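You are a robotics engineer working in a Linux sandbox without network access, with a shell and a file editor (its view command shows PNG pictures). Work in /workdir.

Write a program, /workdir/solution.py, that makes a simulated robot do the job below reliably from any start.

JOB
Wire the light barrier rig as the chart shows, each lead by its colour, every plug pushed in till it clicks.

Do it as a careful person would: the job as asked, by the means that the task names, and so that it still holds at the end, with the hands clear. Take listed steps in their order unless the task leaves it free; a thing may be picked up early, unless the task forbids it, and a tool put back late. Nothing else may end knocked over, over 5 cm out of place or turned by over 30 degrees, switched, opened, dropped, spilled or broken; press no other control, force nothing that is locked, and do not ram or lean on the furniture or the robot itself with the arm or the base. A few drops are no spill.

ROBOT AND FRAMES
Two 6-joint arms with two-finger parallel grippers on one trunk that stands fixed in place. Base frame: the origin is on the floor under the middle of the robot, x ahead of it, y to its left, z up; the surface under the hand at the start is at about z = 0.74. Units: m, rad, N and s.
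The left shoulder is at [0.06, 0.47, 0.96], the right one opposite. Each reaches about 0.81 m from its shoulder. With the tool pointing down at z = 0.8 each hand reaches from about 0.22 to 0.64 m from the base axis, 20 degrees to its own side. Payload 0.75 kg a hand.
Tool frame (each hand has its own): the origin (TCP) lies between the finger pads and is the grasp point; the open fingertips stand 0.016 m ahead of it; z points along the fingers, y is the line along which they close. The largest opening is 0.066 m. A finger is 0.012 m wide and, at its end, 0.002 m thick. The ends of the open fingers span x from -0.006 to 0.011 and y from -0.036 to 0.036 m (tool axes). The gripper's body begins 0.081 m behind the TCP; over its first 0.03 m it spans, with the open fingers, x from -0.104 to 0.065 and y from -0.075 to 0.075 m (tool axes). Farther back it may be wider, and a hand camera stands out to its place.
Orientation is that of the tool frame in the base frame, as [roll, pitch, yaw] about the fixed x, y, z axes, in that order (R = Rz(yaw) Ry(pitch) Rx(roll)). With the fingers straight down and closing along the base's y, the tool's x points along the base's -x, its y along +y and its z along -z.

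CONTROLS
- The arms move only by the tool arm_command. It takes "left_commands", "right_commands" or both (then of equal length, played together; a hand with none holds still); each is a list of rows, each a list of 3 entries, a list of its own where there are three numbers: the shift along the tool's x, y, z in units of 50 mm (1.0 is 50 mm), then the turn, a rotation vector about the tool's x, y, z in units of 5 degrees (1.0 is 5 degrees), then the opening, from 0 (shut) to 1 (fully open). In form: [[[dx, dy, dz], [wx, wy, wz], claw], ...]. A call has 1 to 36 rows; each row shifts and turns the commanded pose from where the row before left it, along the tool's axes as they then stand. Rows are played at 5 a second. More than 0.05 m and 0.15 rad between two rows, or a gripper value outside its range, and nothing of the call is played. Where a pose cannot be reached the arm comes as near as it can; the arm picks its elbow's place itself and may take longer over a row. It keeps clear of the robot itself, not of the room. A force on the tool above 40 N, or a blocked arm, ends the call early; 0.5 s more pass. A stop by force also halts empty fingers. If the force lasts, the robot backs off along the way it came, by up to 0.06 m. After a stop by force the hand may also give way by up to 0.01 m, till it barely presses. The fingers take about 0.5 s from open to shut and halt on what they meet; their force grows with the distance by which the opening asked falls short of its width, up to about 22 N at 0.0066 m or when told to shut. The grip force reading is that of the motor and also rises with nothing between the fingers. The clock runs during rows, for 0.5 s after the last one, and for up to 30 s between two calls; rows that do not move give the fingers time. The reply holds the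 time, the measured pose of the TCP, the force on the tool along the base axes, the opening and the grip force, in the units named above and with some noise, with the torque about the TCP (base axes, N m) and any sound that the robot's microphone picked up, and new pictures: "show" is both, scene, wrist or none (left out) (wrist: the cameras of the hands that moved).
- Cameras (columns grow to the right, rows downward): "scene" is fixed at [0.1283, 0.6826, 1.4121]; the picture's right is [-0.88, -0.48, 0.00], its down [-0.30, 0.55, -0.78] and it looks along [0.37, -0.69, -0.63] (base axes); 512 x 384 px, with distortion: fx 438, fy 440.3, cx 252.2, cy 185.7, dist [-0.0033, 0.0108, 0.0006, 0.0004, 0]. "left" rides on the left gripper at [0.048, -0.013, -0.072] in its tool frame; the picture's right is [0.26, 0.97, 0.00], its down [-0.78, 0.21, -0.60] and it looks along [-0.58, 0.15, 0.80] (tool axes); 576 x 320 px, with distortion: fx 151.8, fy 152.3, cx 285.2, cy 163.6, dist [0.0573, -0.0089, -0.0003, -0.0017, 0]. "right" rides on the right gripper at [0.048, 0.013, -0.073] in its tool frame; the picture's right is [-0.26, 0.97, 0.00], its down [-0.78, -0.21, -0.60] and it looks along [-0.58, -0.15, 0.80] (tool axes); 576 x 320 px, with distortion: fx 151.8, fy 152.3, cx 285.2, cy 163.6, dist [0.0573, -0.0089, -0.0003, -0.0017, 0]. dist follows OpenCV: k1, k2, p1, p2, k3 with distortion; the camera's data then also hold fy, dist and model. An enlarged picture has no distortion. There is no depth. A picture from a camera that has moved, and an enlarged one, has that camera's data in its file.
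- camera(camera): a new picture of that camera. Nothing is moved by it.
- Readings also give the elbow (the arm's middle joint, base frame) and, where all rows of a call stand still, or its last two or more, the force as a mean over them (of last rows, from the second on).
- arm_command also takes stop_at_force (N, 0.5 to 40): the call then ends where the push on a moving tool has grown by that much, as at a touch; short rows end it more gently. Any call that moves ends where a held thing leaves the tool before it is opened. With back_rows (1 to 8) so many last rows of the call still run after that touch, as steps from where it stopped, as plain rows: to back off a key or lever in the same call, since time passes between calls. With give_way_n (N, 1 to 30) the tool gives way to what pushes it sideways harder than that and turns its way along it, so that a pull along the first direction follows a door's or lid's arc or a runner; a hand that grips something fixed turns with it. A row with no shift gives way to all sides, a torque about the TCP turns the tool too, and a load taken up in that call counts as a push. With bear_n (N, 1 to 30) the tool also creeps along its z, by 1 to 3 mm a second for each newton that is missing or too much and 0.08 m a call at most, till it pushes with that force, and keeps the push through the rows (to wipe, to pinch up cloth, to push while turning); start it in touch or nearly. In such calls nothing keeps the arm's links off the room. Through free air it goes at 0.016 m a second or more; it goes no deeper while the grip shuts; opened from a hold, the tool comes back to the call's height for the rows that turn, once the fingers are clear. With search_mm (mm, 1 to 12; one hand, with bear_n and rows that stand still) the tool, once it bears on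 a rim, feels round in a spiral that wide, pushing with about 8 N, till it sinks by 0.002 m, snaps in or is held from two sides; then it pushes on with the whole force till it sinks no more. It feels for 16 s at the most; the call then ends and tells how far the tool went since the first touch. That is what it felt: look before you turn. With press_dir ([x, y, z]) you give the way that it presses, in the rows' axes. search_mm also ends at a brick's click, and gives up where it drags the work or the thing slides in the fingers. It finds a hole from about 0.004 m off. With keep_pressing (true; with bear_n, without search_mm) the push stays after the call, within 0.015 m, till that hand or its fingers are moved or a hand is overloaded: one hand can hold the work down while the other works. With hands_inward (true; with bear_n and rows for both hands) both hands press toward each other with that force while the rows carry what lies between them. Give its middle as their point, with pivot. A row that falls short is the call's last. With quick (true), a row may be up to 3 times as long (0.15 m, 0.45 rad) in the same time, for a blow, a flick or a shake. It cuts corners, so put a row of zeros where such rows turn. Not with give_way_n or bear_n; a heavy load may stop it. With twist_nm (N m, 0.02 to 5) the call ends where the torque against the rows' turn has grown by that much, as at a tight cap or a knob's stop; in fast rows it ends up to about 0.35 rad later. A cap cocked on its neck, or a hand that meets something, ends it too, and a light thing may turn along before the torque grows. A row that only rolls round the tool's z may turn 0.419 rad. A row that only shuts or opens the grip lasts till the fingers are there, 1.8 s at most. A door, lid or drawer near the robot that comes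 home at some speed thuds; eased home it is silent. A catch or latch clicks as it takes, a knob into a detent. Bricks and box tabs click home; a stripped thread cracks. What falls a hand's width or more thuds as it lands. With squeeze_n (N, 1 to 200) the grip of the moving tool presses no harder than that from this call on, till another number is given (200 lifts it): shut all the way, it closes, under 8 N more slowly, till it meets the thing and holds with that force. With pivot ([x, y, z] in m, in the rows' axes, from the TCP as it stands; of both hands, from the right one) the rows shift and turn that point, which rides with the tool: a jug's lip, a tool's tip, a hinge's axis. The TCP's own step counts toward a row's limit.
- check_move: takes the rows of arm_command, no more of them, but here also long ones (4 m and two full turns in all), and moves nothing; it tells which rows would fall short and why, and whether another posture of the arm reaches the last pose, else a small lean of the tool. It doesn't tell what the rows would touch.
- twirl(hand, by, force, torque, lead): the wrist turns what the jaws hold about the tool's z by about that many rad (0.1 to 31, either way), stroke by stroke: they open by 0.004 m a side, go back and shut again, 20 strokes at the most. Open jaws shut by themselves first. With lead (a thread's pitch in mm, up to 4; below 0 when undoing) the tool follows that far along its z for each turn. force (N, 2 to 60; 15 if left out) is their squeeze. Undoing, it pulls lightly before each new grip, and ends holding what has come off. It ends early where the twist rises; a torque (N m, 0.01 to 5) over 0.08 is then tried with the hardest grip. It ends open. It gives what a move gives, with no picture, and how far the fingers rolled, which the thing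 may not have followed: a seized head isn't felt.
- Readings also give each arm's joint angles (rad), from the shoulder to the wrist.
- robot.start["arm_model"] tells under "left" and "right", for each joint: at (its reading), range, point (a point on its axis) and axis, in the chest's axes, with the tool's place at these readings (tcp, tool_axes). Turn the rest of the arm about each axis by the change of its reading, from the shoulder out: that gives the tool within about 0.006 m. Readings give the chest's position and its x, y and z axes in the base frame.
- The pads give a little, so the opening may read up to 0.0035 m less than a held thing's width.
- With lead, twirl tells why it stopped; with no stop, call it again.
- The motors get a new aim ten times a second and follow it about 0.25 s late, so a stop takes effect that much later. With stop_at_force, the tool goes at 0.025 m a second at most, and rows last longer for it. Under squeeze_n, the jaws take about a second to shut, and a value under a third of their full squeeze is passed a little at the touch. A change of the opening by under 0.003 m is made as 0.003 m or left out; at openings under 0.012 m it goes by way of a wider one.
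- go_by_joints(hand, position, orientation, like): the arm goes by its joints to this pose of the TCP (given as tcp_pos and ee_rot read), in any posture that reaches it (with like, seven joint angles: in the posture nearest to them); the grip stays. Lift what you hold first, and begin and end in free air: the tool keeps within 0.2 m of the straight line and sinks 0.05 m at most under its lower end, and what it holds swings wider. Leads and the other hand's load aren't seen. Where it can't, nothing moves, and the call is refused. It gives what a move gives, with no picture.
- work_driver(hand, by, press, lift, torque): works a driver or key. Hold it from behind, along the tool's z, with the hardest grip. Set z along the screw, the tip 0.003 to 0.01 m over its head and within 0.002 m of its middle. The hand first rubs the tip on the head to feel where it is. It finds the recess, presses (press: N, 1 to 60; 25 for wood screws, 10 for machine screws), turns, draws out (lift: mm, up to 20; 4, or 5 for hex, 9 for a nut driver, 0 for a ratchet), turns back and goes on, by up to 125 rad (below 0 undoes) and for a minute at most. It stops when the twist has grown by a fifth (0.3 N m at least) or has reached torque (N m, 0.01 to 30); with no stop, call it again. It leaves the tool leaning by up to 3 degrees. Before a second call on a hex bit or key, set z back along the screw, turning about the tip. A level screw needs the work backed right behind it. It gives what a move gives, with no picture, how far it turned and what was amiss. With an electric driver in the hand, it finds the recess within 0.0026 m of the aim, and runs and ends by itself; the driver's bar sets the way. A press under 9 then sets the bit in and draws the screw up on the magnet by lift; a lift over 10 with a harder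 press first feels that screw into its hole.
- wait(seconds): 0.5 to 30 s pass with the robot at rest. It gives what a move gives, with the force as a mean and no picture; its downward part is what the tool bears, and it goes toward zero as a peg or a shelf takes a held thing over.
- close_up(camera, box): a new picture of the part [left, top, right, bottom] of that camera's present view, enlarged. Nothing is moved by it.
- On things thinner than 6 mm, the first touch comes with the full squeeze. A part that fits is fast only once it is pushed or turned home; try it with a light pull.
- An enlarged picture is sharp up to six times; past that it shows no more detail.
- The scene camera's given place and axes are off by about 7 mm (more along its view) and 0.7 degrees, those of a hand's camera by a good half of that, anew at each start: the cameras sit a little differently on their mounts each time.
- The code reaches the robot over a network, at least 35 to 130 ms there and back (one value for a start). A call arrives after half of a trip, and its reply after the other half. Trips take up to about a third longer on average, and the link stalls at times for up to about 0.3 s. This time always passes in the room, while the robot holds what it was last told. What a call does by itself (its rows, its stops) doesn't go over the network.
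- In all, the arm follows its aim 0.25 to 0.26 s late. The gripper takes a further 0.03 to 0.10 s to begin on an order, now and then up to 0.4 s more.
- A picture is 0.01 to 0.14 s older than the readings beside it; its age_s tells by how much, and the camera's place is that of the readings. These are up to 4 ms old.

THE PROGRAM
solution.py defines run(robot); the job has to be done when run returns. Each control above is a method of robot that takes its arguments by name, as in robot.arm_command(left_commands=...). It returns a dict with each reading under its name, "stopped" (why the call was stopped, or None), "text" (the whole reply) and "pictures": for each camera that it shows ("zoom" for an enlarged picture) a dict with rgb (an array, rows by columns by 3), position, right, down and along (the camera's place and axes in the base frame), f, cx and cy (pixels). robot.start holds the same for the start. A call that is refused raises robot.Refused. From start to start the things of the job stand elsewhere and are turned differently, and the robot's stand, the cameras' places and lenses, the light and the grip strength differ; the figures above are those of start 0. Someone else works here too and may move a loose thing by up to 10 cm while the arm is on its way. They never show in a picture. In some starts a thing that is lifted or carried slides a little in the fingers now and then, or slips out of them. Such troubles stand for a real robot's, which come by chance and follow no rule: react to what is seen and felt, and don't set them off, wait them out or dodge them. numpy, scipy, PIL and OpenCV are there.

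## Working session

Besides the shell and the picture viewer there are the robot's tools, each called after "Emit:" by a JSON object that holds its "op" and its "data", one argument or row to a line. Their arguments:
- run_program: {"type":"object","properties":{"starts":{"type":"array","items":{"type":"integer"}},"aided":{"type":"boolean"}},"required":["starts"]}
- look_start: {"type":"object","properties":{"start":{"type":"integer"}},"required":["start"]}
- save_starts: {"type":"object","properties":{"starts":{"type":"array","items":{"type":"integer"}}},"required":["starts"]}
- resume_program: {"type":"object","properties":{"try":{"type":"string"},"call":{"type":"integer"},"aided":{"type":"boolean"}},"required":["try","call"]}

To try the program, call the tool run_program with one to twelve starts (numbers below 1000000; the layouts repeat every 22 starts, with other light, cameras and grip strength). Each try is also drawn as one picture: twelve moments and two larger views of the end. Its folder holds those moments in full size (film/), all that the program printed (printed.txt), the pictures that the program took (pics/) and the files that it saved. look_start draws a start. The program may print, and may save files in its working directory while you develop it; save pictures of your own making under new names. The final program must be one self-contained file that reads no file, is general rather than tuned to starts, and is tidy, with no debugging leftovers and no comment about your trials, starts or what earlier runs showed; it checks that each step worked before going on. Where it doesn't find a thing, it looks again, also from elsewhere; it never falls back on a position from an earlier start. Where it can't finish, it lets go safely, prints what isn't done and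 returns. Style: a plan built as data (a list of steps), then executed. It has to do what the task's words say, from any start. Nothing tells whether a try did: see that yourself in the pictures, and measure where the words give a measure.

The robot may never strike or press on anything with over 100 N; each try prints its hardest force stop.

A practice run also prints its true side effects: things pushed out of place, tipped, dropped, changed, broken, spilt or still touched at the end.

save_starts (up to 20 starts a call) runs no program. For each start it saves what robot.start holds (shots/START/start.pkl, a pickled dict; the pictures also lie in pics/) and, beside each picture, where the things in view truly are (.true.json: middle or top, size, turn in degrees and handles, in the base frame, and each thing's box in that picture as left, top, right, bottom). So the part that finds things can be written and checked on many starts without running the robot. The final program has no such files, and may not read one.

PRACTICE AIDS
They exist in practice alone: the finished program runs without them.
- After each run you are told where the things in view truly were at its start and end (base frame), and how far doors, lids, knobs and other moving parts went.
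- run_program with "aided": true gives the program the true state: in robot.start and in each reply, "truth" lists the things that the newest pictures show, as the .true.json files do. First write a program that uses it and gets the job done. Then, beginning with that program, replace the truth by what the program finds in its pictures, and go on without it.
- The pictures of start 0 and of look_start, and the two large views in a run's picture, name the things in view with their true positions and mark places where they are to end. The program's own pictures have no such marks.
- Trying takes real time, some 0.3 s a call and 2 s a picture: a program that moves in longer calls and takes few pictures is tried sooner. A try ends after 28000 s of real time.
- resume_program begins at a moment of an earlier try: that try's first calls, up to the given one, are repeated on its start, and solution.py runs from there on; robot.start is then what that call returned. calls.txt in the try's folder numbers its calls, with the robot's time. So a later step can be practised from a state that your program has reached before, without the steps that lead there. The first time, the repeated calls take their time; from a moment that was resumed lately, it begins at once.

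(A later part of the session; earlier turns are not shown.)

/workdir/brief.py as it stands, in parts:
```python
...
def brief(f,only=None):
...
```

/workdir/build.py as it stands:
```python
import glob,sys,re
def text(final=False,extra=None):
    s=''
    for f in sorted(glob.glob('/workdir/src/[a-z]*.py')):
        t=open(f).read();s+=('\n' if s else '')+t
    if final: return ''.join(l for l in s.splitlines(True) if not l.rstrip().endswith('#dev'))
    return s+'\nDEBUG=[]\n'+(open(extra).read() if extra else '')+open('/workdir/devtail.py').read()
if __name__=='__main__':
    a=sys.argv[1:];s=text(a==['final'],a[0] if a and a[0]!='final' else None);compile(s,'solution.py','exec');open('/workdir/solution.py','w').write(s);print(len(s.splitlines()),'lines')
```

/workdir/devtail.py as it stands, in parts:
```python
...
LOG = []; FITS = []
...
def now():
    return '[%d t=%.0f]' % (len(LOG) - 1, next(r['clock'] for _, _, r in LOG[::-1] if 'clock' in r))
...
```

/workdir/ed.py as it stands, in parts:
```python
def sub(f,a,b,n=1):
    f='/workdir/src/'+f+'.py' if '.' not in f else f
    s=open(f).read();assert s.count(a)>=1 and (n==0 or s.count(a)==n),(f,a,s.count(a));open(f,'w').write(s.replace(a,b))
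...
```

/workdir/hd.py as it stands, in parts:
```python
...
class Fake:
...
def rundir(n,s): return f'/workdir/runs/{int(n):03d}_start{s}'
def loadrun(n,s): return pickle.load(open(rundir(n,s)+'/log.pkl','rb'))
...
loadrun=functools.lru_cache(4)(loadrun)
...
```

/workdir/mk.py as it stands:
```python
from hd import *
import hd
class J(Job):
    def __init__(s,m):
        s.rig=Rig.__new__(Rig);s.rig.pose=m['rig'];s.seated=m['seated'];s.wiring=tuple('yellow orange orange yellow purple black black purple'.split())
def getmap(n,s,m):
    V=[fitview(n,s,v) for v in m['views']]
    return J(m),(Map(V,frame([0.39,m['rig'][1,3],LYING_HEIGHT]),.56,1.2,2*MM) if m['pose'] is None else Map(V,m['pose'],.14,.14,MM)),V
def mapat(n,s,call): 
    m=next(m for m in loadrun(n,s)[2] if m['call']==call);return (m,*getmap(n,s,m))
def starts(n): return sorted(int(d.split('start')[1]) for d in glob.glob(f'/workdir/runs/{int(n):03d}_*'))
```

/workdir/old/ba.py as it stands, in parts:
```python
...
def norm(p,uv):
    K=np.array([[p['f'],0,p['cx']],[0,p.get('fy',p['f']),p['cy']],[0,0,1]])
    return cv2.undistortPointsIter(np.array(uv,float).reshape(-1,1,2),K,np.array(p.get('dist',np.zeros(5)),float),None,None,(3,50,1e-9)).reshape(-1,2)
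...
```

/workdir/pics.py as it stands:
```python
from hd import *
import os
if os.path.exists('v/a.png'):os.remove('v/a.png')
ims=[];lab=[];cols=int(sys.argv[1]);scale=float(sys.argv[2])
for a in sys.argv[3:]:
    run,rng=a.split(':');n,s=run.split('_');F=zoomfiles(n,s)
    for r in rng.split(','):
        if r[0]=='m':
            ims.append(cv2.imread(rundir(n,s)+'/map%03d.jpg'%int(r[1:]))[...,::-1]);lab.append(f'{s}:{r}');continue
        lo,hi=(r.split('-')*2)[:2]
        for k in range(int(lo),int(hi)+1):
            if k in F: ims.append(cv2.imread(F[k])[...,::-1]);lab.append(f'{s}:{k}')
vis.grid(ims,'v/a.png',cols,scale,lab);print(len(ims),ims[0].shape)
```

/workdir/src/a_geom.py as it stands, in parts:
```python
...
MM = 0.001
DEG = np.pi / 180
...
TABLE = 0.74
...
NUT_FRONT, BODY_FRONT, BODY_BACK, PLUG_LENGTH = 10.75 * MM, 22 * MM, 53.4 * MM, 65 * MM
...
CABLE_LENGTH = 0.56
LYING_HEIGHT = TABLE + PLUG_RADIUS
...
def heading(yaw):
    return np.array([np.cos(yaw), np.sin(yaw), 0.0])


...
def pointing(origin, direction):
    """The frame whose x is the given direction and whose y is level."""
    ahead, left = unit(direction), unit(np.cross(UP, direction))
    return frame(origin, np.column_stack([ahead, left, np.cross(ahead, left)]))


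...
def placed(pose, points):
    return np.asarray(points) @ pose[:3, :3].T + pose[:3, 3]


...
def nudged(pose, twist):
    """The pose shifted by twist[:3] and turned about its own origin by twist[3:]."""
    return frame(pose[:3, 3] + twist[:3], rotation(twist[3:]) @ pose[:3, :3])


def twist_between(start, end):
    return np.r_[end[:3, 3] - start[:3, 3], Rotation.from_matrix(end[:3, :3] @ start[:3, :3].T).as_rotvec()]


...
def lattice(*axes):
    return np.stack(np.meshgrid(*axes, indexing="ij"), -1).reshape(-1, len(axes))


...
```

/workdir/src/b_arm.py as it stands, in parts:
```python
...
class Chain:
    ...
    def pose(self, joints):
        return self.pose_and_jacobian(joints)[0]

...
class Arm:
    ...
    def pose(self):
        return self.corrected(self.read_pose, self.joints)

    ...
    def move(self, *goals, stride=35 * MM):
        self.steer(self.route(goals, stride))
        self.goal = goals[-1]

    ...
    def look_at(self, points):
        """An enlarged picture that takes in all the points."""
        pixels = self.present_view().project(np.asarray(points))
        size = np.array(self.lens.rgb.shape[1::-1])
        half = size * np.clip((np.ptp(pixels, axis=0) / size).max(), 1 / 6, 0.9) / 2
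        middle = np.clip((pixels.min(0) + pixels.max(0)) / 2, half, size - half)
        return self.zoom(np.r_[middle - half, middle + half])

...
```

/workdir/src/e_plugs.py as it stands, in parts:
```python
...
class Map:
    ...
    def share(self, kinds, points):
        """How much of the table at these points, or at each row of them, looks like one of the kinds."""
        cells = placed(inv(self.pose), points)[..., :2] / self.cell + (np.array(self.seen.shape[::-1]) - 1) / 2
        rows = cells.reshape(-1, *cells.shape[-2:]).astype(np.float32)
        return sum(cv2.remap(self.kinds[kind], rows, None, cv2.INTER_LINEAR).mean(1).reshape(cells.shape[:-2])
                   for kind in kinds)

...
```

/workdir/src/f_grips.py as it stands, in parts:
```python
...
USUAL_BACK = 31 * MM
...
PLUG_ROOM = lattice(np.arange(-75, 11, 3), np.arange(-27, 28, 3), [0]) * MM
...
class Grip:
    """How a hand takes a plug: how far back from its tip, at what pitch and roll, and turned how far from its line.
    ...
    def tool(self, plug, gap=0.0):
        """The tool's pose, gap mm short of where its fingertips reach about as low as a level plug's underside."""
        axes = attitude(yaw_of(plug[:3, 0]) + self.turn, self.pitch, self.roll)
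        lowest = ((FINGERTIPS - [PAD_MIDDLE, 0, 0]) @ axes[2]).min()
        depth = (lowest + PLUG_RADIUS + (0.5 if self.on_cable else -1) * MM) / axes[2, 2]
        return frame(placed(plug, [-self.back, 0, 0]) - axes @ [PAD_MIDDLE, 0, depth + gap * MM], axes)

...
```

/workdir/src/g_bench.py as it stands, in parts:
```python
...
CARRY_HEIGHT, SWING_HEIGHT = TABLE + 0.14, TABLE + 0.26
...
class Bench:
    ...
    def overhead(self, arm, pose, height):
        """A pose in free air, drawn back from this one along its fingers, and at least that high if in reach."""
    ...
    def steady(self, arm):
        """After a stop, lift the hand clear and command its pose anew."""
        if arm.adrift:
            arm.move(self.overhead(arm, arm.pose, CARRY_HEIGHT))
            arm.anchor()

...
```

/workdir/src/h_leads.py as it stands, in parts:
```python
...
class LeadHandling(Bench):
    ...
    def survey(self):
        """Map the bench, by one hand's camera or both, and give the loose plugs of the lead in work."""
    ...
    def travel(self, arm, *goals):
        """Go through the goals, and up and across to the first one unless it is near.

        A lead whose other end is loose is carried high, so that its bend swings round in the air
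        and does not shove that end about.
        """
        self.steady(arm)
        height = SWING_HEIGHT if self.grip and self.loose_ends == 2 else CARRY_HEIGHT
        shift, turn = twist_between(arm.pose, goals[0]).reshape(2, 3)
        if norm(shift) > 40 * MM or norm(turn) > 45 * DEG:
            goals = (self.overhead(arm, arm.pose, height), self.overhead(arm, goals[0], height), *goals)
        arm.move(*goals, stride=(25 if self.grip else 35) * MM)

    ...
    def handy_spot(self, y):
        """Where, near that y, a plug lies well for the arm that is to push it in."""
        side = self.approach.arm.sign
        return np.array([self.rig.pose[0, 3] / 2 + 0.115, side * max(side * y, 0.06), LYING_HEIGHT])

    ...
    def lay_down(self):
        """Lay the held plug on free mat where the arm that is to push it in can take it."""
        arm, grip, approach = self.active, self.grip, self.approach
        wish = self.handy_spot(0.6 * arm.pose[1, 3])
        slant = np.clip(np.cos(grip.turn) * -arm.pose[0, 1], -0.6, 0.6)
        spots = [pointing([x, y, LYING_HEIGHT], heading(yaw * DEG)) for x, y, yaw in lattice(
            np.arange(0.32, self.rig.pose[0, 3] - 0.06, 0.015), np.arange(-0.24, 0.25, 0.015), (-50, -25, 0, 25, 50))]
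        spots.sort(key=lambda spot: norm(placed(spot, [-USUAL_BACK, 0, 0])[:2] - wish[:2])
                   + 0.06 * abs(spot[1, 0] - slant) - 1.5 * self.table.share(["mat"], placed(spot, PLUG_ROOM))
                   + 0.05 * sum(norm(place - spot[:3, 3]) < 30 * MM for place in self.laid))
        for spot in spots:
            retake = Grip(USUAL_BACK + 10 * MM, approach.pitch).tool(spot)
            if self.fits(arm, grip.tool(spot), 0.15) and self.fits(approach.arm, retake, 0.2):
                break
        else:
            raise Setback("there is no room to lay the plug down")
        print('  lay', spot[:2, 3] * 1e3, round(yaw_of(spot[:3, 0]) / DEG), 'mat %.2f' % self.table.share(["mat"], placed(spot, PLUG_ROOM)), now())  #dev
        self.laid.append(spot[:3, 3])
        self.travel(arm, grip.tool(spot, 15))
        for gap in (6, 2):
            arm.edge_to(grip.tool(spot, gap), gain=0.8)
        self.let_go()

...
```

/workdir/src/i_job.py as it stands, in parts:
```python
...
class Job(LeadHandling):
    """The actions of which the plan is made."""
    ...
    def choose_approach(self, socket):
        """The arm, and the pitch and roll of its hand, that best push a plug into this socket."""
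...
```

```bash
cd /workdir; cat > first.py <<'EOF'
import sys,re,glob,collections
from brief import brief
C=collections.Counter()
for n in sys.argv[2:]:
  for f in sorted(glob.glob(f'runs/{int(n):03d}_start*/out.txt')):
    s=int(f.split('start')[1].split('/')[0])
    L=brief(f,'01234567').strip().split('\n')
    face=[l for l in open(f) if l.startswith('CAL')]
    if not face: continue
    face=float(re.findall(r'\[(.*?)\]',face[-1])[2].split()[0])
    for c in 'pbyo':
        t=' '.join(l[5:] for l in L if l[1:2]==c)
        a,_,b=t.partition('<snap>')
        nxt=re.match(r'(?:\s+m\d+(?:\(.*?\))*)+',b)
        last=re.findall(r'm\d+((?:\(.*?\))*)',nxt[0])[-1] if nxt else '?'
        lays=a.count('lay(');tugs=a.count('PULL')
        C[c,'n']+=1;C[c,'lay']+=lays>0;C[c,'tug']+=tugs>0;C[c,'twin hidden']+=last==''
        if sys.argv[1]=='all' or (sys.argv[1]=='hid' and last=='') or (sys.argv[1]==c and lays):
            print(n,s,'L%d'%(s%22),'%d'%face,c,re.sub(r' (DRAW\S*|c0\.\d+|mat0\.\d+)|m\d+','',a)[:230],'=>',last)
for c in 'pbyo': print(c,{k[1]:v for k,v in C.items() if k[0]==c})
EOF
python first.py hid 31 32 35 40 41 46; python first.py p 31 32 35 40 41 46 | cut -c1-220
```

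```text
31 76 L10 520 p  (248,-97,98)(292,-89,98) R34/20/8/0  => 
32 77 L11 565 o  (502,-189,98)(457,-193,90) R16/-15/-17/0 ![440]  (484,-191,105)(457,-189,90) R72 lay(425,75,25) (390,65,-8) (390,60,0) L25 !does_not_sit_right_in_[496] lay(425,120,0)  (378,168,23) (378,168,23) L40  => 
32 86 L20 517 y  (291,193,-112)(248,214,-120) L31/20/-8/0  => 
35 102 L14 466 p  (217,-18,90)(262,-18,82) R25/20/26/0 lay(395,-45,25) (362,-57,30) (362,-57,30) R31  => 
35 102 L14 466 b  (436,113,-105)(392,127,-105) L31 lay(395,-105,-50) (372,-82,-52) (370,-78,-52) R31  => 
35 102 L14 466 y  (205,143,-90)(224,145,-98) L72/0/-35/0 lay(380,135,-25) (358,154,-30) (358,154,-30) L31  => 
35 98 L10 521 y  (346,2,23)(356,-150,0) R72/0/0/0 lay(380,45,0) (390,133,75)(346,58,7) L31  => 
40 119 L9 577 y  (334,169,-60)(375,189,-67)(244,414,172) L40  => 
40 120 L10 519 p  (250,-98,98)(296,-90,98) R31/20/8/0  => 
41 124 L14 468 y  (213,143,-90)(264,141,-98) L16/20/-35/0 lay(380,60,-25) <LOST> ![400]  (280,137,-98) (280,137,-98) L31  => 
41 126 L16 514 p  (328,-140,82)(282,-136,82) R31  => 
41 129 L19 474 y  (261,151,-90)(217,151,-90) L16/0/-26/0 lay(380,60,-25) (344,54,-60) (344,54,-60) L31  => 
46 151 L19 474 p  (236,-106,98)(190,-110,98) !lead_not_where_seen[103]  (238,-106,98)(192,-112,98) NOROOM TUG 69 0.00 R0/20/26/0 EASE PULL [ 214 -350] [ 408 -442] 0.21 (238,-108,98)(193,-114,90) TUG 69 0.00 R0/0/8/0 EASE PULL [ 259 -282] [ 382 -43 => 
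p {'n': 72, 'lay': 28, 'tug': 2, 'twin hidden': 5}
b {'n': 72, 'lay': 69, 'tug': 1, 'twin hidden': 1}
y {'n': 72, 'lay': 36, 'tug': 8, 'twin hidden': 6}
o {'n': 72, 'lay': 61, 'tug': 22, 'twin hidden': 1}
31 63 L19 474 p  (240,-106,98)(194,-110,98) R78/0/35/0 lay(380,-75,25) (220,-93,128)(336,-85,60) R31  => (227,-64,142)
31 64 L20 516 p  (291,-91,90)(243,-89,90) R16/20/17/0 lay(395,75,50) (370,-85,82)(372,48,52) L28  => (375,-87,68)
31 65 L21 472 p  (288,-150,82)(334,-154,82) R31/0/0/0 lay(335,60,50) (316,34,60)(394,-103,23) L31  => (386,-93,0)
31 66 L0 566 p  (359,-82,112)(318,-104,120) R72/0/0/0 lay(470,-120,50) (447,-139,45)(369,-97,90) R72/0/0/0 lay(485,-180,50) (465,-203,45)(364,-156,120) R31  => (397,-145,90)
31 69 L3 464 p  (195,-159,112)(235,-141,112) R34/20/26/0 lay(350,30,25) (298,-64,98)(321,16,45) R28  => (314,-16,98)
31 74 L8 568 p  (421,58,90)(465,58,90) L22/20/-8/0 lay(395,105,50) (427,61,45)(377,79,45) L28  => (500,4,-8)
31 80 L14 468 p  (219,-19,90)(264,-17,82) R22/20/26/0 lay(380,-30,50) (362,-54,52)(263,-17,90) R31  => (280,-5,105)
32 78 L12 520 p  (327,-48,90)(281,-50,90) R31 lay(395,75,25) (365,-24,45)(364,58,52) L31  => (365,-27,38)
32 86 L20 517 p  (245,-88,90)(292,-91,82) R16/20/17/0 lay(395,75,50) (374,48,52)(370,-89,82) L31  => (373,-91,68)
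32 91 L3 464 p  (235,-141,112)(193,-159,112) R37/20/26/0 lay(395,45,50) (374,22,52) (374,16,52) R25  => (319,73,90)
35 102 L14 466 p  (217,-18,90)(262,-18,82) R25/20/26/0 lay(395,-45,25) (362,-57,30) (362,-57,30) R31  => 
35 107 L19 475 p  (242,-107,98)(197,-113,90) R72/0/35/0 lay(380,-75,25) (238,-95,120)(344,-80,52) R31  => (243,-71,90)(162,-18,180)
35 108 L20 516 p  (245,-87,90)(291,-89,90) R40/20/17/0 lay(395,75,50) (386,-84,75)(374,52,52) L28  => (392,-84,60)
35 88 L0 567 p  (359,-81,112)(318,-103,120) R72/0/0/0 lay(485,-135,25) (462,-146,23)(370,-113,105) R31 <40N>  (407,-114,45) R25  => ?
35 96 L8 569 p  (421,58,90)(467,58,90) L22/20/-8/0 lay(395,105,50) (404,72,60)(376,79,52) L37  => (506,21,15)
40 113 L3 464 p  (195,-159,112)(237,-141,112) R78/0/35/0 lay(335,-135,0) (284,-76,60)(300,-123,15) R31  => (291,-37,112)
40 118 L8 568 p  (421,59,90)(467,59,90) L19/20/-8/0 lay(395,105,50) (372,80,52)(420,64,52) L31  => (534,39,15)
41 122 L12 519 p  (281,-54,90)(327,-52,90) R31 lay(395,75,25) (365,56,45)(367,-26,45) L31  => (364,-19,23)
41 124 L14 468 p  (219,-18,90)(263,-18,90) R22/20/26/0 lay(395,-45,25) (207,-25,112)(361,-52,45) R31  => (220,-11,128)
41 129 L19 474 p  (238,-106,98)(193,-112,90) TUG 69 0.00 R0/0/35/0 PULL [ 199 -175] [ 354 -175] 0.03 <LOST> ![109]  (239,-108,90) (239,-108,90) R78/0/17/0 lay(380,-75,25) (274,-109,7) (274,-109,7) R31/0/0/0 lay(380,-45,0
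41 130 L20 517 p  (245,-89,90)(293,-91,90) R37/20/17/0 lay(395,75,50) (374,48,60)(388,-85,82) L31 MISS  => (389,-89,68)
41 131 L21 472 p  (334,-153,82)(288,-149,82) R31 lay(365,90,50) (406,-121,23)(341,65,45)(154,-165,165) L31  => (400,-121,23)
41 152 L20 517 p  (245,-90,90)(291,-92,90) R31/0/8/0 lay(395,45,25) (364,31,52)(376,-71,75) L31  => (379,-75,68)
46 135 L3 465 p  (195,-159,112)(235,-141,112) R78/0/35/0 EASE lay(350,-180,0) (225,-101,90)(312,-165,15) R31  => (287,-21,112)
46 144 L12 520 p  (281,-54,90)(327,-52,90) R31 lay(395,75,25) (363,56,45)(367,-22,38) L31  => (383,-8,38)
46 146 L14 467 p  (219,-19,90)(263,-17,90) R16/20/26/0 lay(395,-45,25) (310,-23,75)(363,-55,38) R31  => (320,-15,82)
46 153 L21 472 p  (332,-152,82)(286,-148,82) R31 lay(365,90,50) (388,-87,30)(342,59,60) L31  => (384,-89,30)
46 174 L20 517 p  (245,-89,90)(291,-91,90) R16/20/17/0 lay(395,75,50) (368,-74,75)(372,44,60) L31  => (371,-78,68)
p {'n': 72, 'lay': 28, 'tug': 2, 'twin hidden': 5}
b {'n': 72, 'lay': 69, 'tug': 1, 'twin hidden': 1}
y {'n': 72, 'lay': 36, 'tug': 8, 'twin hidden': 6}
o {'n': 72, 'lay': 61, 'tug': 22, 'twin hidden': 1}
```

```bash
cd /workdir; cat > t25.py <<'EOF'
from mk import *
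def fulljob(n,s,call=None):
    log,fits,maps=loadrun(n,s)
    job=Job(Fake(log[0][2]))
    m=next(m for m in maps if m['pose'] is None and (call is None or m['call']==call))
    j,t,V=getmap(n,s,m)
    job.rig,job.seated,job.wiring,job.table=j.rig,j.seated,j.wiring,t
    return job
if __name__=='__main__':
  for n,s in ((40,113),(40,120),(40,118)):
    job=fulljob(n,s);face=job.rig.pose[0,3];print('face',face,'brink',job.table.brink)
    arm=job.arms[1]
    for y in (0.06,0,-0.06,-0.12,-0.18):
        row=[]
        for x in np.arange(0.26,face-0.06,0.03):
            ok=[a for a in range(-120,121,10) if job.fits(arm,Grip(USUAL_BACK+10*MM,20*DEG).tool(pointing([x,y,LYING_HEIGHT],heading(a*DEG))),0.2)]
            row.append('%.2f:%s'%(x,f'{min(ok)}..{max(ok)}' if ok else '-'))
        print(y,' '.join(row))
EOF
python t25.py
```

```text
face 0.46418329157760396 brink 0.17300000000000001
0.06 0.26:90..120 0.29:80..120 0.32:60..120 0.35:0..120 0.38:10..110
0 0.26:90..120 0.29:80..120 0.32:60..120 0.35:-30..120 0.38:-20..110
-0.06 0.26:-90..120 0.29:-80..120 0.32:-70..120 0.35:-60..120 0.38:-50..90
-0.12 0.26:-90..120 0.29:-90..120 0.32:-100..120 0.35:-100..110 0.38:-90..90
-0.18 0.26:-90..120 0.29:-100..120 0.32:-100..120 0.35:-110..120 0.38:-110..90
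face 0.5199101402828703 brink 0.21700000000000003
0.06 0.26:90..120 0.29:80..120 0.32:60..120 0.35:0..120 0.38:10..110 0.41:20..100 0.44:30..80
0 0.26:90..120 0.29:80..120 0.32:60..120 0.35:-30..120 0.38:-20..120 0.41:-10..120 0.44:-10..110
-0.06 0.26:-90..120 0.29:-80..120 0.32:-70..120 0.35:-60..120 0.38:-50..120 0.41:-40..120 0.44:-30..90
-0.12 0.26:-90..120 0.29:-90..120 0.32:-100..120 0.35:-100..120 0.38:-90..120 0.41:-70..100 0.44:-60..90
-0.18 0.26:-90..120 0.29:-100..120 0.32:-100..120 0.35:-110..120 0.38:-110..120 0.41:-110..120 0.44:-90..90
face 0.5688121451820412 brink 0.257
0.06 0.26:90..120 0.29:80..120 0.32:60..120 0.35:0..120 0.38:10..110 0.41:20..100 0.44:30..80 0.47:50..60 0.50:-
0 0.26:90..120 0.29:80..120 0.32:60..120 0.35:-30..120 0.38:-20..120 0.41:-10..120 0.44:-10..110 0.47:0..90 0.50:10..80
-0.06 0.26:-90..120 0.29:-80..120 0.32:-70..120 0.35:-60..120 0.38:-50..120 0.41:-40..120 0.44:-30..120 0.47:-30..100 0.50:-20..80
-0.12 0.26:-90..120 0.29:-90..120 0.32:-100..120 0.35:-100..120 0.38:-90..120 0.41:-70..120 0.44:-60..110 0.47:-50..90 0.50:-40..80
-0.18 0.26:-90..120 0.29:-100..120 0.32:-100..120 0.35:-110..120 0.38:-110..120 0.41:-110..120 0.44:-90..120 0.47:-80..100 0.50:-60..70
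```

```bash
cd /workdir; cat > e3.py <<'EOF'

class Done(BaseException): pass
def peek(self, arm, tag):
    other = next(a for a in self.arms if a is not arm)
    v = other.look_at(lattice([0.12, 0.5], [-arm.sign * 0.1, arm.sign * 0.4], [0.74, 0.95]))
    T = [np.round(np.array(t['centre']) * 1e3).astype(int).tolist() for t in LOG[-1][2].get('truth') or [] if t['name'].startswith(self.colour + ' plug')]
    print('PEEK', tag, (arm.pose[:3, 3] * 1e3).astype(int), T, now())
def travel(self, arm, *goals):
    self.steady(arm)
    height = SWING_HEIGHT if self.grip and self.loose_ends == 2 else CARRY_HEIGHT
    shift, turn = twist_between(arm.pose, goals[0]).reshape(2, 3)
    if norm(shift) > 40 * MM or norm(turn) > 45 * DEG:
        goals = (self.overhead(arm, arm.pose, height), self.overhead(arm, goals[0], height), *goals)
    if self.grip and self.loose_ends == 2:
        for i, g in enumerate(goals[:3]):
            arm.move(nudged(arm.goal, twist_between(arm.goal, g) / 2), stride=25 * MM); peek(self, arm, i - .5)
            arm.move(g, stride=25 * MM); peek(self, arm, i)
        goals = goals[2:]
    arm.move(*goals, stride=(25 if self.grip else 35) * MM)
Job.travel = travel
_ns = Job.note_seated
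def note_seated(self, *a):
    _ns(self, *a); self.survey(); raise KeyError
Job.note_seated = note_seated
EOF
python build.py e3.py
```

```text
1769 lines
```

Emit:
{"op": "run_program", "data": {
  "starts": [223,230,126,102],
  "aided": true
}}

```text
start 223: the program ran to its end; ended at 187 s after 183 calls; force stops 0; side effects: none; picture: runs/048_start223/film.png
truly, at the start (base frame, m): yellow lead middle [0.274, 0.339, 0.743]; yellow plug middle [0.211, 0.192, 0.747], turned 157.0 degrees; yellow plug middle [0.255, 0.18, 0.747], turned -5.0 degrees; orange lead middle [0.41, -0.189, 0.743]; orange plug middle [0.32, -0.063, 0.747], turned -150.0 degrees; orange plug middle [0.357, -0.038, 0.747], turned 38.0 degrees; black lead middle [0.428, 0.305, 0.743]; black plug middle [0.359, 0.166, 0.747], turned 139.0 degrees; black plug middle [0.399, 0.145, 0.747], turned 150.0 degrees; purple lead middle [0.28, -0.297, 0.743]; purple plug middle [0.196, -0.162, 0.747], turned -164.0 degrees; purple plug middle [0.237, -0.143, 0.747], turned 32.0 degrees
truly, at the end (base frame, m): yellow lead middle [0.274, 0.339, 0.743]; yellow plug middle [0.211, 0.192, 0.747], turned 157.0 degrees; yellow plug middle [0.255, 0.18, 0.747], turned -5.0 degrees; orange lead middle [0.409, -0.189, 0.743]; orange plug middle [0.321, -0.063, 0.747], turned -149.0 degrees; orange plug middle [0.357, -0.037, 0.748], turned 45.0 degrees; black lead middle [0.428, 0.305, 0.743]; black plug middle [0.359, 0.166, 0.747], turned 139.0 degrees; black plug middle [0.399, 0.145, 0.747], turned 150.0 degrees; purple lead middle [0.285, -0.095, 0.749]; purple plug middle [0.445, -0.014, 0.776], turned 79.0 degrees; purple plug middle [0.287, -0.014, 0.747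], turned 22.0 degrees; wiring chart middle [0.668, -0.07, 0.873], turned -90.0 degrees

start 230: the program ran to its end; ended at 184 s after 184 calls; force stops 0; side effects: none; picture: runs/048_start230/film.png
truly, at the start (base frame, m): yellow lead middle [0.241, 0.26, 0.744]; yellow plug middle [0.219, 0.114, 0.747], turned 17.0 degrees; yellow plug middle [0.272, 0.094, 0.747], turned 6.0 degrees; orange lead middle [0.433, -0.325, 0.743]; orange plug middle [0.407, -0.167, 0.747], turned 174.0 degrees; orange plug middle [0.453, -0.166, 0.747], turned 9.0 degrees; black lead middle [0.263, 0.238, 0.748]; black plug middle [0.315, 0.096, 0.747], turned -163.0 degrees; black plug middle [0.353, 0.102, 0.747], turned -146.0 degrees; purple lead middle [0.291, -0.253, 0.743]; purple plug middle [0.244, -0.1, 0.747], turned -179.0 degrees; purple plug middle [0.289, -0.093, 0.747], turned 17.0 degrees; wiring chart middle [0.688, -0.088, 0.873], turned -86.0 degrees
truly, at the end (base frame, m): yellow lead middle [0.241, 0.26, 0.744]; yellow plug middle [0.219, 0.114, 0.747], turned 17.0 degrees; yellow plug middle [0.272, 0.094, 0.747], turned 6.0 degrees; orange lead middle [0.433, -0.325, 0.743]; orange plug middle [0.407, -0.167, 0.747], turned 175.0 degrees; orange plug middle [0.453, -0.166, 0.747], turned 9.0 degrees; black lead middle [0.263, 0.238, 0.748]; black plug middle [0.315, 0.096, 0.747], turned -163.0 degrees; black plug middle [0.353, 0.102, 0.747], turned -146.0 degrees; purple lead middle [0.32, -0.049, 0.749]; purple plug middle [0.495, -0.014, 0.776], turned 87.0 degrees; purple plug middle [0.453, -0.103, 0.748], turned 87.0 degrees; wiring chart middle [0.688, -0.088, 0.873], turned -86.0 degrees

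start 126: the program ran to its end; ended at 156 s after 148 calls; force stops 0; side effects: none; picture: runs/048_start126/film.png
truly, at the start (base frame, m): yellow lead middle [0.248, 0.353, 0.743]; yellow plug middle [0.285, 0.197, 0.747], turned -164.0 degrees; yellow plug middle [0.328, 0.215, 0.747], turned 33.0 degrees; orange lead middle [0.485, -0.22, 0.743]; orange plug middle [0.436, -0.078, 0.747], turned -158.0 degrees; orange plug middle [0.476, -0.058, 0.747], turned 31.0 degrees; black lead middle [0.458, 0.344, 0.743]; black plug middle [0.419, 0.189, 0.747], turned 163.0 degrees; black plug middle [0.465, 0.184, 0.747], turned 166.0 degrees; purple lead middle [0.291, -0.294, 0.743]; purple plug middle [0.285, -0.134, 0.747], turned 166.0 degrees; purple plug middle [0.331, -0.139, 0.747], turned 2.0 degrees
truly, at the end (base frame, m): yellow lead middle [0.248, 0.353, 0.743]; yellow plug middle [0.285, 0.197, 0.747], turned -164.0 degrees; yellow plug middle [0.328, 0.215, 0.747], turned 33.0 degrees; orange lead middle [0.485, -0.22, 0.743]; orange plug middle [0.436, -0.078, 0.748], turned -157.0 degrees; orange plug middle [0.476, -0.058, 0.747], turned 31.0 degrees; black lead middle [0.458, 0.344, 0.743]; black plug middle [0.419, 0.189, 0.747], turned 163.0 degrees; black plug middle [0.465, 0.184, 0.747], turned 166.0 degrees; purple lead middle [0.309, -0.039, 0.749]; purple plug middle [0.495, -0.014, 0.776], turned 86.0 degrees; purple plug middle [0.418, -0.12, 0.748], turned 96.0 degrees

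start 102: the program ran to its end; ended at 192 s after 184 calls; force stops 0; side effects: none; picture: runs/048_start102/film.png
truly, at the start (base frame, m): yellow lead middle [0.24, 0.297, 0.743]; yellow plug middle [0.215, 0.139, 0.747], turned 171.0 degrees; yellow plug middle [0.262, 0.139, 0.747], turned 9.0 degrees; orange lead middle [0.252, -0.252, 0.745]; orange plug middle [0.309, -0.112, 0.748], turned 159.0 degrees; orange plug middle [0.349, -0.119, 0.747], turned -1.0 degrees; black lead middle [0.434, 0.271, 0.743]; black plug middle [0.392, 0.122, 0.747], turned 149.0 degrees; black plug middle [0.435, 0.109, 0.747], turned 160.0 degrees; purple lead middle [0.239, -0.177, 0.745]; purple plug middle [0.218, -0.019, 0.747], turned 179.0 degrees; purple plug middle [0.262, -0.019, 0.747], turned 175.0 degrees; wiring chart middle [0.671, 0.047, 0.873], turned -85.0 degrees
truly, at the end (base frame, m): yellow lead middle [0.24, 0.297, 0.743]; yellow plug middle [0.215, 0.139, 0.747], turned 171.0 degrees; yellow plug middle [0.262, 0.139, 0.747], turned 9.0 degrees; orange lead middle [0.219, -0.224, 0.743]; orange plug middle [0.311, -0.105, 0.747], turned 133.0 degrees; orange plug middle [0.332, -0.109, 0.747], turned -55.0 degrees; black lead middle [0.434, 0.271, 0.743]; black plug middle [0.392, 0.122, 0.747], turned 149.0 degrees; black plug middle [0.435, 0.109, 0.747], turned 160.0 degrees; purple lead middle [0.274, -0.094, 0.75]; purple plug middle [0.446, -0.014, 0.776], turned -90.0 degrees; purple plug middle [0.28, -0.014, 0.748], turned -171.0 degrees; wiring chart middle [0.671, 0.047, 0.873], turned -85.0 degrees
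```

```bash
cd /workdir; for s in 223 230 126 102; do echo == $s; grep -E 'PEEK|lay|grip r|grip l' runs/048_start$s/out.txt | cut -c1-100; done; python pics.py 4 0.65 048_230:100-118
```

```text
== 223
  grip right cost 2.01 [72.  0. 35.  0.] clutter 0.01
  grip right cost 2.56 [78.  0. 35.  0.] clutter 0.07
  lay [ 335. -135.] 0 mat 1.00 [105 t=114]
PEEK -0.5 [ 287 -189  877] [[262, -158, 861], [245, -140, 748]] [107 t=116]
PEEK 0 [ 352 -185  997] [[326, -154, 982], [244, -136, 748]] [109 t=118]
PEEK 0.5 [ 316 -247 1000] [[330, -209, 983], [242, -136, 748]] [111 t=121]
PEEK 1 [ 279 -310 1002] [[320, -302, 984], [242, -134, 748]] [113 t=123]
PEEK 1.5 [ 269 -231  885] [[310, -223, 866], [238, -133, 748]] [115 t=125]
PEEK 2 [ 260 -151  771] [[302, -143, 751], [237, -108, 748]] [117 t=127]
  grip right cost 0.33 [25. 20.  0.  0.] clutter 0.04
  grip right cost -0.03 [31. 20.  0.  0.] clutter 0.00
PEEK -0.5 [ 282 -138  884] [[282, -140, 873], [250, -89, 748]] [143 t=159]
PEEK 0 [ 279 -154 1001] [[279, -157, 990], [278, -49, 748]] [145 t=160]
PEEK 0.5 [293 -82 999] [[294, -84, 988], [276, -48, 748]] [147 t=162]
PEEK 1 [ 307   -9 1001] [[308, -12, 990], [278, -44, 748]] [149 t=163]
PEEK 1.5 [345  -8 896] [[347, -12, 884], [282, -39, 748]] [151 t=165]
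PEEK 2 [383  -7 792] [[384, -10, 781], [291, -31, 748]] [153 t=166]
== 230
  grip right cost 0.83 [40. 20.  8.  0.] clutter 0.09
  grip right cost 1.18 [43. 20.  8.  0.] clutter 0.00
  lay [395. -45.] 50 mat 1.00 [107 t=112]
PEEK -0.5 [ 274 -149  878] [[268, -141, 868], [290, -93, 747]] [109 t=114]
PEEK 0 [ 297 -191  999] [[291, -184, 989], [271, -87, 748]] [111 t=116]
PEEK 0.5 [ 317 -180 1000] [[316, -172, 989], [408, -56, 748]] [113 t=117]
PEEK 1 [ 337 -170  999] [[340, -163, 988], [471, -87, 748]] [115 t=119]
PEEK 1.5 [ 352 -128  886] [[355, -121, 874], [459, -89, 748]] [117 t=121]
PEEK 2 [367 -87 775] [[370, -80, 763], [422, -109, 748]] [119 t=122]
  grip right cost 0.28 [25. 20.  0.  0.] clutter 0.03
  grip right cost 0.01 [28. 20.  0.  0.] clutter 0.00
PEEK -0.5 [ 347 -102  879] [[342, -109, 868], [422, -110, 748]] [144 t=154]
PEEK 0 [ 317 -133 1000] [[312, -139, 990], [426, -113, 747]] [146 t=156]
PEEK 0.5 [342 -84 998] [[335, -88, 989], [426, -114, 747]] [148 t=157]
PEEK 1 [ 364  -35 1000] [[358, -37, 989], [428, -107, 748]] [150 t=159]
PEEK 1.5 [404 -19 896] [[397, -21, 886], [429, -105, 748]] [152 t=161]
PEEK 2 [440  -5 791] [[433, -7, 780], [451, -102, 748]] [154 t=162]
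== 126
  grip right cost 0.79 [25. 20.  0.  0.] clutter 0.10
  grip right cost -0.02 [31. 20.  0.  0.] clutter 0.00
PEEK -0.5 [ 281 -175  880] [[284, -176, 870], [321, -139, 748]] [108 t=122]
PEEK 0 [ 279 -218 1001] [[282, -219, 990], [409, -140, 748]] [110 t=124]
PEEK 0.5 [ 318 -130  998] [[320, -129, 988], [408, -135, 748]] [112 t=126]
PEEK 1 [ 353  -44 1000] [[356, -41, 989], [419, -121, 748]] [114 t=129]
PEEK 1.5 [393 -29 895] [[396, -27, 884], [419, -121, 748]] [116 t=130]
PEEK 2 [432 -13 790] [[434, -12, 778], [418, -120, 748]] [118 t=132]
== 102
  grip right cost 1.50 [16. 20. 26.  0.] clutter 0.02
  grip right cost 1.28 [25. 20. 26.  0.] clutter 0.01
  lay [395. -45.] 25 mat 1.00 [106 t=118]
PEEK -0.5 [285 -63 880] [[275, -70, 864], [264, -19, 747]] [108 t=119]
PEEK 0 [ 342 -109  998] [[332, -115, 983], [270, -19, 748]] [110 t=121]
PEEK 0.5 [ 338 -159 1001] [[325, -160, 985], [279, -18, 748]] [112 t=123]
PEEK 1 [ 334 -209 1003] [[323, -204, 987], [278, -18, 748]] [114 t=125]
PEEK 1.5 [ 351 -139  888] [[340, -134, 872], [270, -18, 748]] [116 t=127]
PEEK 2 [370 -70 775] [[360, -65, 759], [270, -18, 748]] [118 t=128]
  grip right cost 0.60 [25. 20.  0.  0.] clutter 0.07
  grip right cost 0.02 [28. 20.  0.  0.] clutter 0.00
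PEEK -0.5 [330 -80 880] [[326, -81, 870], [271, -18, 748]] [143 t=160]
PEEK 0 [ 293 -104 1002] [[289, -105, 991], [277, -17, 748]] [145 t=162]
PEEK 0.5 [303 -56 999] [[298, -56, 989], [280, -16, 748]] [147 t=163]
PEEK 1 [ 311   -8 1000] [[307, -7, 989], [281, -16, 748]] [149 t=165]
PEEK 1.5 [350  -7 896] [[345, -7, 885], [278, -16, 748]] [151 t=166]
PEEK 2 [390  -7 791] [[385, -7, 780], [278, -16, 748]] [153 t=168]
7 (320, 576, 3)
```

View /workdir/v/a.png

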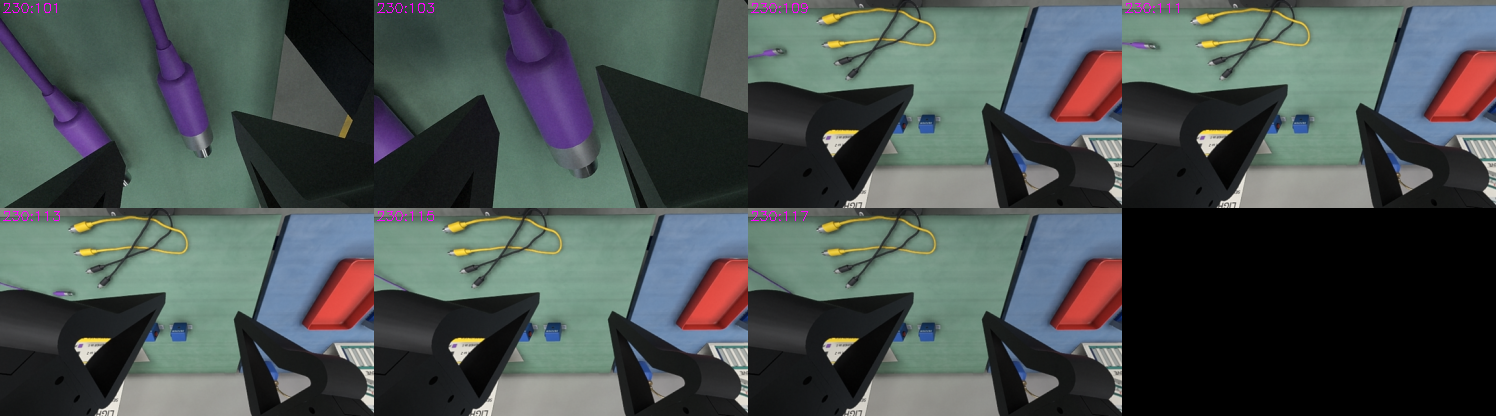

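```bash
cd /workdir; for n in $(ls runs | cut -d_ -f1 | sort -u | tail -36); do f=$(ls -d runs/${n}_* | head -1); echo -n "$n:$(ls -d runs/${n}_* | wc -l):$(grep -c SWING_HEIGHT $f/solution.py) "; done; echo; grep -h -m1 "^CARRY_HEIGHT" runs/02[0-7]_*/solution.py | uniq -c
```

```text
013:1:0 014:1:0 015:1:0 016:1:0 017:1:0 018:6:0 019:3:0 020:12:0 021:2:0 022:12:2 023:4:3 024:12:2 025:8:2 026:10:2 027:12:2 028:1:2 029:1:2 030:1:2 031:12:2 032:12:2 033:1:2 034:1:2 035:12:2 036:1:2 037:1:2 038:1:2 039:1:2 040:12:2 041:12:2 042:1:2 043:1:2 044:1:2 045:1:2 046:12:2 047:11:2 048:4:3 
     14 CARRY_HEIGHT = TABLE + 80 * MM
     58 CARRY_HEIGHT, SWING_HEIGHT = TABLE + 0.14, TABLE + 0.26
```

```bash
cd /workdir; python first.py all 18 20 | grep -E ' [py]  |twin' | cut -c1-200; python first.py hid 22 24 26 27 | cut -c1-200
```

```text
20 0 L0 566 p  (362,-86,120)(320,-108,120) R40  => (346,-160,75)
20 0 L0 566 y  (364,152,-83)(318,148,-83) L31  => (302,138,-75)
20 1 L1 514 p  (273,20,112)(315,40,112) R34 <LOST> ![168]  (271,22,112)(317,48,112) R34  => (290,-12,120)
20 1 L1 514 y  (281,170,-67)(323,188,-67)(200,432,172)(198,351,128) L34  => (281,136,-67)
20 19 L19 473 p  (242,-112,98)(197,-116,90) (240,-108,98)(195,-112,90) <OUT OF REACH> !right_hand_fell_short[194]  (240,-108,98)(195,-112,90) (240,-108,98)(195,-112,90) <OUT OF REACH> !right_hand_fell
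20 19 L19 473 y  (219,144,-90)(265,144,-90) L34  => (214,142,-75)
20 2 L2 514 p  (318,-116,98) (275,-100,90)(316,-112,98) R37  => (272,-148,75)
20 2 L2 514 y  (268,86,-83)(314,88,-83) L34  => (306,148,-83)
20 20 L20 514 p  (247,-94,90)(295,-96,90) !no_hand_get[165]  (245,-90,90)(290,-92,82) R34  => (251,-78,90)
20 20 L20 514 y  (287,188,-112)(246,208,-120) L34  => (264,254,-83)
20 21 L21 470 p  (332,-156,82) (332,-154,82)(286,-150,82) R34  => (281,-154,68)
20 21 L21 470 y  (262,152,-98)(215,156,-90) L34  => (226,172,-83)
20 3 L3 465 p  (197,-158,112)(237,-140,112) R34/20/8/0  => 
20 3 L3 465 y  (206,196,-105)(250,184,-105) L34  => (216,220,-83)
20 4 L4 519 p  (323,-290,90)(277,-292,90) R34  => (323,-290,90)
20 4 L4 519 y  (260,-20,-75)(306,-8,-75)(208,252,172)(191,238,-142) L34  => (268,-50,-83)
20 5 L5 568 p  (324,-170,98)(372,-162,105) R34  => (312,-152,75)
20 5 L5 568 y  (325,178,-67)(369,192,-67)(246,436,-150)(240,407,128) L37  => (327,166,-67)
20 6 L6 563 p  (301,-78,90)(347,-78,90) R25  => (290,-114,82)
20 6 L6 563 y  (344,32,-98)(300,44,-98) L34  => (267,24,-90)
20 7 L7 568 p  (378,-122,60)(335,-106,68) R37  => (376,-138,82)
20 7 L7 568 y  (365,38,-112)(400,6,-120)(485,146,-142) L34  => (396,14,-105)(451,155,-135)(434,126,75)
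20 8 L8 567 p  (469,54,90)(423,56,90) R34/20/-8/0  => (450,30,75)
20 8 L8 567 y  (282,152,-83)(326,158,-83)(252,419,-158)(245,398,-112) L34  => (289,82,-90)
p {'n': 12, 'lay': 0, 'tug': 0, 'twin hidden': 1}
b {'n': 12, 'lay': 12, 'tug': 0, 'twin hidden': 1}
y {'n': 12, 'lay': 0, 'tug': 0, 'twin hidden': 0}
o {'n': 12, 'lay': 10, 'tug': 0, 'twin hidden': 1}
22 21 L21 471 o  (364,4,120)(402,28,120) R25/20/-8/0 lay(365,75,25) (457,-235,-135)(274,96,82) L34  => 
22 3 L3 465 p  (195,-160,112)(276,-150,105) R31  => 
24 0 L0 565 o  (427,-4,112)(376,-40,98) R31 lay(395,75,50) (465,10,90) (465,6,90) R40 lay(410,45,25) (356,88,60) (352,84,60) L25  => 
24 21 L21 470 b  (395,184,-112) (395,184,-112)(351,200,-112) L34 lay(365,-90,-50) <pop>   !black_lead_does_not_sh[362]  (446,70,-75)  !black_lead_does_not_sh[381]    !black_lead_does_not_sh[400]  (446
26 21 L21 472 o  (446,-463,30)(444,-453,15) R31/30/0/0 lay(410,15,25) (358,-7,7) (358,-7,7) L31  => 
26 4 L4 520 o  (428,-542,7)(428,-531,-8) R31/20/8/0  => 
27 58 L14 468 b  (396,126,-105)(440,114,-105) L25 lay(335,-45,-50) (314,-21,-52)(423,56,-38) R25  => 
27 59 L15 567 p  (357,-184,68)(315,-166,68) R34 <thud>  => 
p {'n': 46, 'lay': 17, 'tug': 0, 'twin hidden': 2}
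b {'n': 46, 'lay': 44, 'tug': 0, 'twin hidden': 2}
y {'n': 46, 'lay': 21, 'tug': 0, 'twin hidden': 0}
o {'n': 46, 'lay': 40, 'tug': 6, 'twin hidden': 4}
```

```bash
cd /workdir; cat ed.py; python - <<'EOF'
from ed import *
sub('h_leads','''        """Go through the goals, and up and across to the first one unless it is near.

        A lead whose other end is loose is carried high, so that its bend swings round in the air
        and does not shove that end about.
        """
        self.steady(arm)
        height = SWING_HEIGHT if self.grip and self.loose_ends == 2 else CARRY_HEIGHT
''','''        """Go through the goals, and up and across to the first one unless it is near."""
        self.steady(arm)
''')
sub('h_leads','''(self.overhead(arm, arm.pose, height), self.overhead(arm, goals[0], height), *goals)''','''(self.overhead(arm, arm.pose, CARRY_HEIGHT), self.overhead(arm, goals[0], CARRY_HEIGHT), *goals)''')
sub('g_bench','CARRY_HEIGHT, SWING_HEIGHT = TABLE + 0.14, TABLE + 0.26','CARRY_HEIGHT = TABLE + 0.14')
sub('h_leads','''        """Lay the held plug on free mat where the arm that is to push it in can take it."""
        arm, grip, approach = self.active, self.grip, self.approach
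        wish = self.handy_spot(0.6 * arm.pose[1, 3])
        slant = np.clip(np.cos(grip.turn) * -arm.pose[0, 1], -0.6, 0.6)
        spots = [pointing([x, y, LYING_HEIGHT], heading(yaw * DEG)) for x, y, yaw in lattice(
            np.arange(0.32, self.rig.pose[0, 3] - 0.06, 0.015), np.arange(-0.24, 0.25, 0.015), (-50, -25, 0, 25, 50))]
        spots.sort(key=lambda spot: norm(placed(spot, [-USUAL_BACK, 0, 0])[:2] - wish[:2])
                   + 0.06 * abs(spot[1, 0] - slant) - 1.5 * self.table.share(["mat"], placed(spot, PLUG_ROOM))
                   + 0.05 * sum(norm(place - spot[:3, 3]) < 30 * MM for place in self.laid))
        for spot in spots:
''','''        """Lay the held plug on free mat where the arm that is to push it in can take it.

        A lead that no socket holds yet is laid aslant, so that its loop does not reach over the table's edge.
        """
        arm, grip, approach, brink = self.active, self.grip, self.approach, self.table.brink
        wish = self.handy_spot(0.6 * arm.pose[1, 3])
        slant = np.clip(np.cos(grip.turn) * -arm.pose[0, 1], -0.6, 0.6)

        def cost(spot):
            overhang = 0 if self.boots else max(0, brink - placed(spot, [-PLUG_LENGTH - CABLE_LENGTH / 2, 0, 0])[0])
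            return (norm(placed(spot, [-USUAL_BACK, 0, 0]) - wish) + 0.06 * abs(spot[1, 0] - slant) + overhang
                    - 1.5 * self.table.share(["mat"], placed(spot, PLUG_ROOM))
                    + 0.05 * sum(norm(place - spot[:3, 3]) < 30 * MM for place in self.laid))

        places = np.arange(0.32, self.rig.pose[0, 3] - 0.06, 0.015), np.arange(-0.24, 0.25, 0.015), [LYING_HEIGHT]
        spots = [pointing(place, heading(yaw * DEG)) for *place, yaw in lattice(*places, range(-75, 76, 25))]
        for spot in sorted(spots, key=cost):
''')
EOF
cat > t26.py <<'EOF'
# replay lay-down choices offline
from t25 import *
import re
class Stop(Exception): pass
for n in sys.argv[1:]:
  for s in starts(n):
    L=open(rundir(n,s)+'/out.txt').read().splitlines();log=loadrun(n,s)[0]
    for l in L:
        w=l.split()
        if not w: continue
        if w[0]=='SOCKET': sock=int(w[1])
        if w[0]=='survey': call=int(w[-2][1:]);sv=re.findall(r'\[\[.*\]\]',l)
        if w[0]=='grip': g=[float(x) for x in re.findall(r'\[(.*?)\]',l)[0].split()];side=w[1]
        if w[0]=='lay':
            job=fulljob(n,s,call);job.colour=job.wiring[sock]
            if job.boots: continue
            job.approach=job.choose_approach(sock);arm=job.active=job.arms[side=='right']
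            k=int(w[-2][1:]);arm.reply=log[k][2];job.grip=Grip(g[0]*MM,*np.array(g[1:])*DEG)
            def tr(*a): raise Stop
            job.travel=tr;hd.now=lambda:''
            print(s,'L%d'%(s%22),job.colour[0],side[0],job.approach.arm.side[0],re.sub(r'\.0| ','',sv[0]) if sv else '',l.split('[')[1].replace(' ',''),end=' ->')
            try: job.lay_down()
            except Stop: pass
EOF
python t26.py 40 | sed 's/mat *1.00//g'
```

```text
def sub(f,a,b,n=1):
    f='/workdir/src/'+f+'.py' if '.' not in f else f
    s=open(f).read();assert s.count(a)>=1 and (n==0 or s.count(a)==n),(f,a,s.count(a));open(f,'w').write(s.replace(a,b))
def cut(f,a,b,new):
    f='/workdir/src/'+f+'.py';s=open(f).read();i=s.index(a);j=s.index(b,i+1) if b else len(s);open(f,'w').write(s[:i]+new+s[j:])
110 L0 b l r [[478,173,-75],[524,181,-83]] 380.-90.]-50 ->  lay [365. -90.] -75  
110 L0 o r l [[430,-28,120],[398,-40,120]] 395.75.]50 ->  lay [365.  90.] 75  
111 L1 b l r [[434,51,-75],[480,61,-75]] 380.-75.]-25 ->  lay [350. -90.] -75  
112 L2 o r l [[434,-94,-22],[414,-116,-52]] 410.30.]0mat0.98 ->  lay [410.  30.] 0 mat 0.98 
113 L3 p r r [[195,-159,112],[237,-141,112]] 335.-135.]0 ->  lay [320. -90.] 75 mat 0.95 
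113 L3 b l r [[356,173,-120],[396,153,-120]] 335.-135.]-50 ->  lay [ 335. -135.] -50  
113 L3 y l l [[252,187,-105],[206,199,-105]] 365.90.]-25 ->  lay [320.  75.] -75  
113 L3 o r l [[326,-56,128],[356,-36,128]] 335.60.]50 ->  lay [320.  75.] 75 mat 0.99 
114 L4 b l r [[432,12,-75],[388,-2,-75]] 365.-90.]-25 ->  lay [ 335. -105.] -75  
114 L4 y r r [[256,-6,-75],[282,-8,-75],[212,252,172]] 380.-60.]-25 ->  lay [350. -90.] -75  
114 L4 o r l [[410,-96,60],[428,-116,60]] 365.45.]50 ->  lay [365.  45.] 50  
115 L5 b l r [[422,83,-75],[377,73,-67]] 395.-60.]-50 ->  lay [350. -90.] -75 mat 0.99 
115 L5 y l l [[428,193,-8],[416,175,-30]] 410.120.]-25 ->  lay [395.  90.] -75  
115 L5 b r r [[376,208,52],[448,81,7]] 425.-15.]25 ->  lay [380.   0.] 75  
115 L5 o r l [[477,-45,68],[489,-53,68]] 395.75.]50 ->  lay [365.  90.] 75  
116 L6 b l r [[420,105,-83],[446,117,-75]] 395.-60.]-50 ->  lay [350. -90.] -75  
116 L6 o r l [[467,-176,45],[480,-344,-60]] 425.30.]0 ->  lay [365. -60.] -75  
117 L7 b l r [[476,158,-105],[520,144,-105]] 380.-75.]-50 ->  lay [350. -90.] -75  
117 L7 o r l [[451,-110,112],[493,-92,112]] 395.75.]50 ->  lay [365.  90.] 75  
118 L8 p l l [[421,59,90],[467,59,90]] 395.105.]50 ->  lay [380. 105.] 75  
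118 L8 b l r [[520,295,-52],[482,269,-52]] 410.-45.]-25mat0.99 ->  lay [ 320. -135.] -75 mat 0.98 
118 L8 y l l [[322,168,-83],[302,163,-75]] 425.105.]-25 ->  lay [410.  90.] -75  
119 L9 b l r [[466,47,-120],[428,73,-120]] 395.-60.]-50 ->  lay [350. -90.] -75  
119 L9 o r l [[498,-175,98],[454,-183,98]] 410.75.]50mat0.99 ->  lay [365.  90.] 75  
119 L9 o l l [[391,69,45],[530,-12,30]] 470.135.]0 ->Traceback (most recent call last):
  File "/workdir/t26.py", line 22, in <module>
    try: job.lay_down()
         ~~~~~~~~~~~~^^
  File "/workdir/src/h_leads.py", line 267, in lay_down
    wish = self.handy_spot(0.6 * arm.pose[1, 3])
                                 ^^^^^^^^
  File "/workdir/src/b_arm.py", line 94, in pose
    return self.corrected(self.read_pose, self.joints)
                          ^^^^^^^^^^^^^^
  File "/workdir/src/b_arm.py", line 90, in read_pose
    return frame(self.reading("tcp_pos"), Rotation.from_euler("xyz", self.reading("ee_rot")).as_matrix())
                 ~~~~~~~~~~~~^^^^^^^^^^^
  File "/workdir/src/b_arm.py", line 82, in reading
    return np.array(self.reply[f"{self.side}_{name}"])
                    ~~~~~~~~~~^^^^^^^^^^^^^^^^^^^^^^^
KeyError: 'left_tcp_pos'
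```

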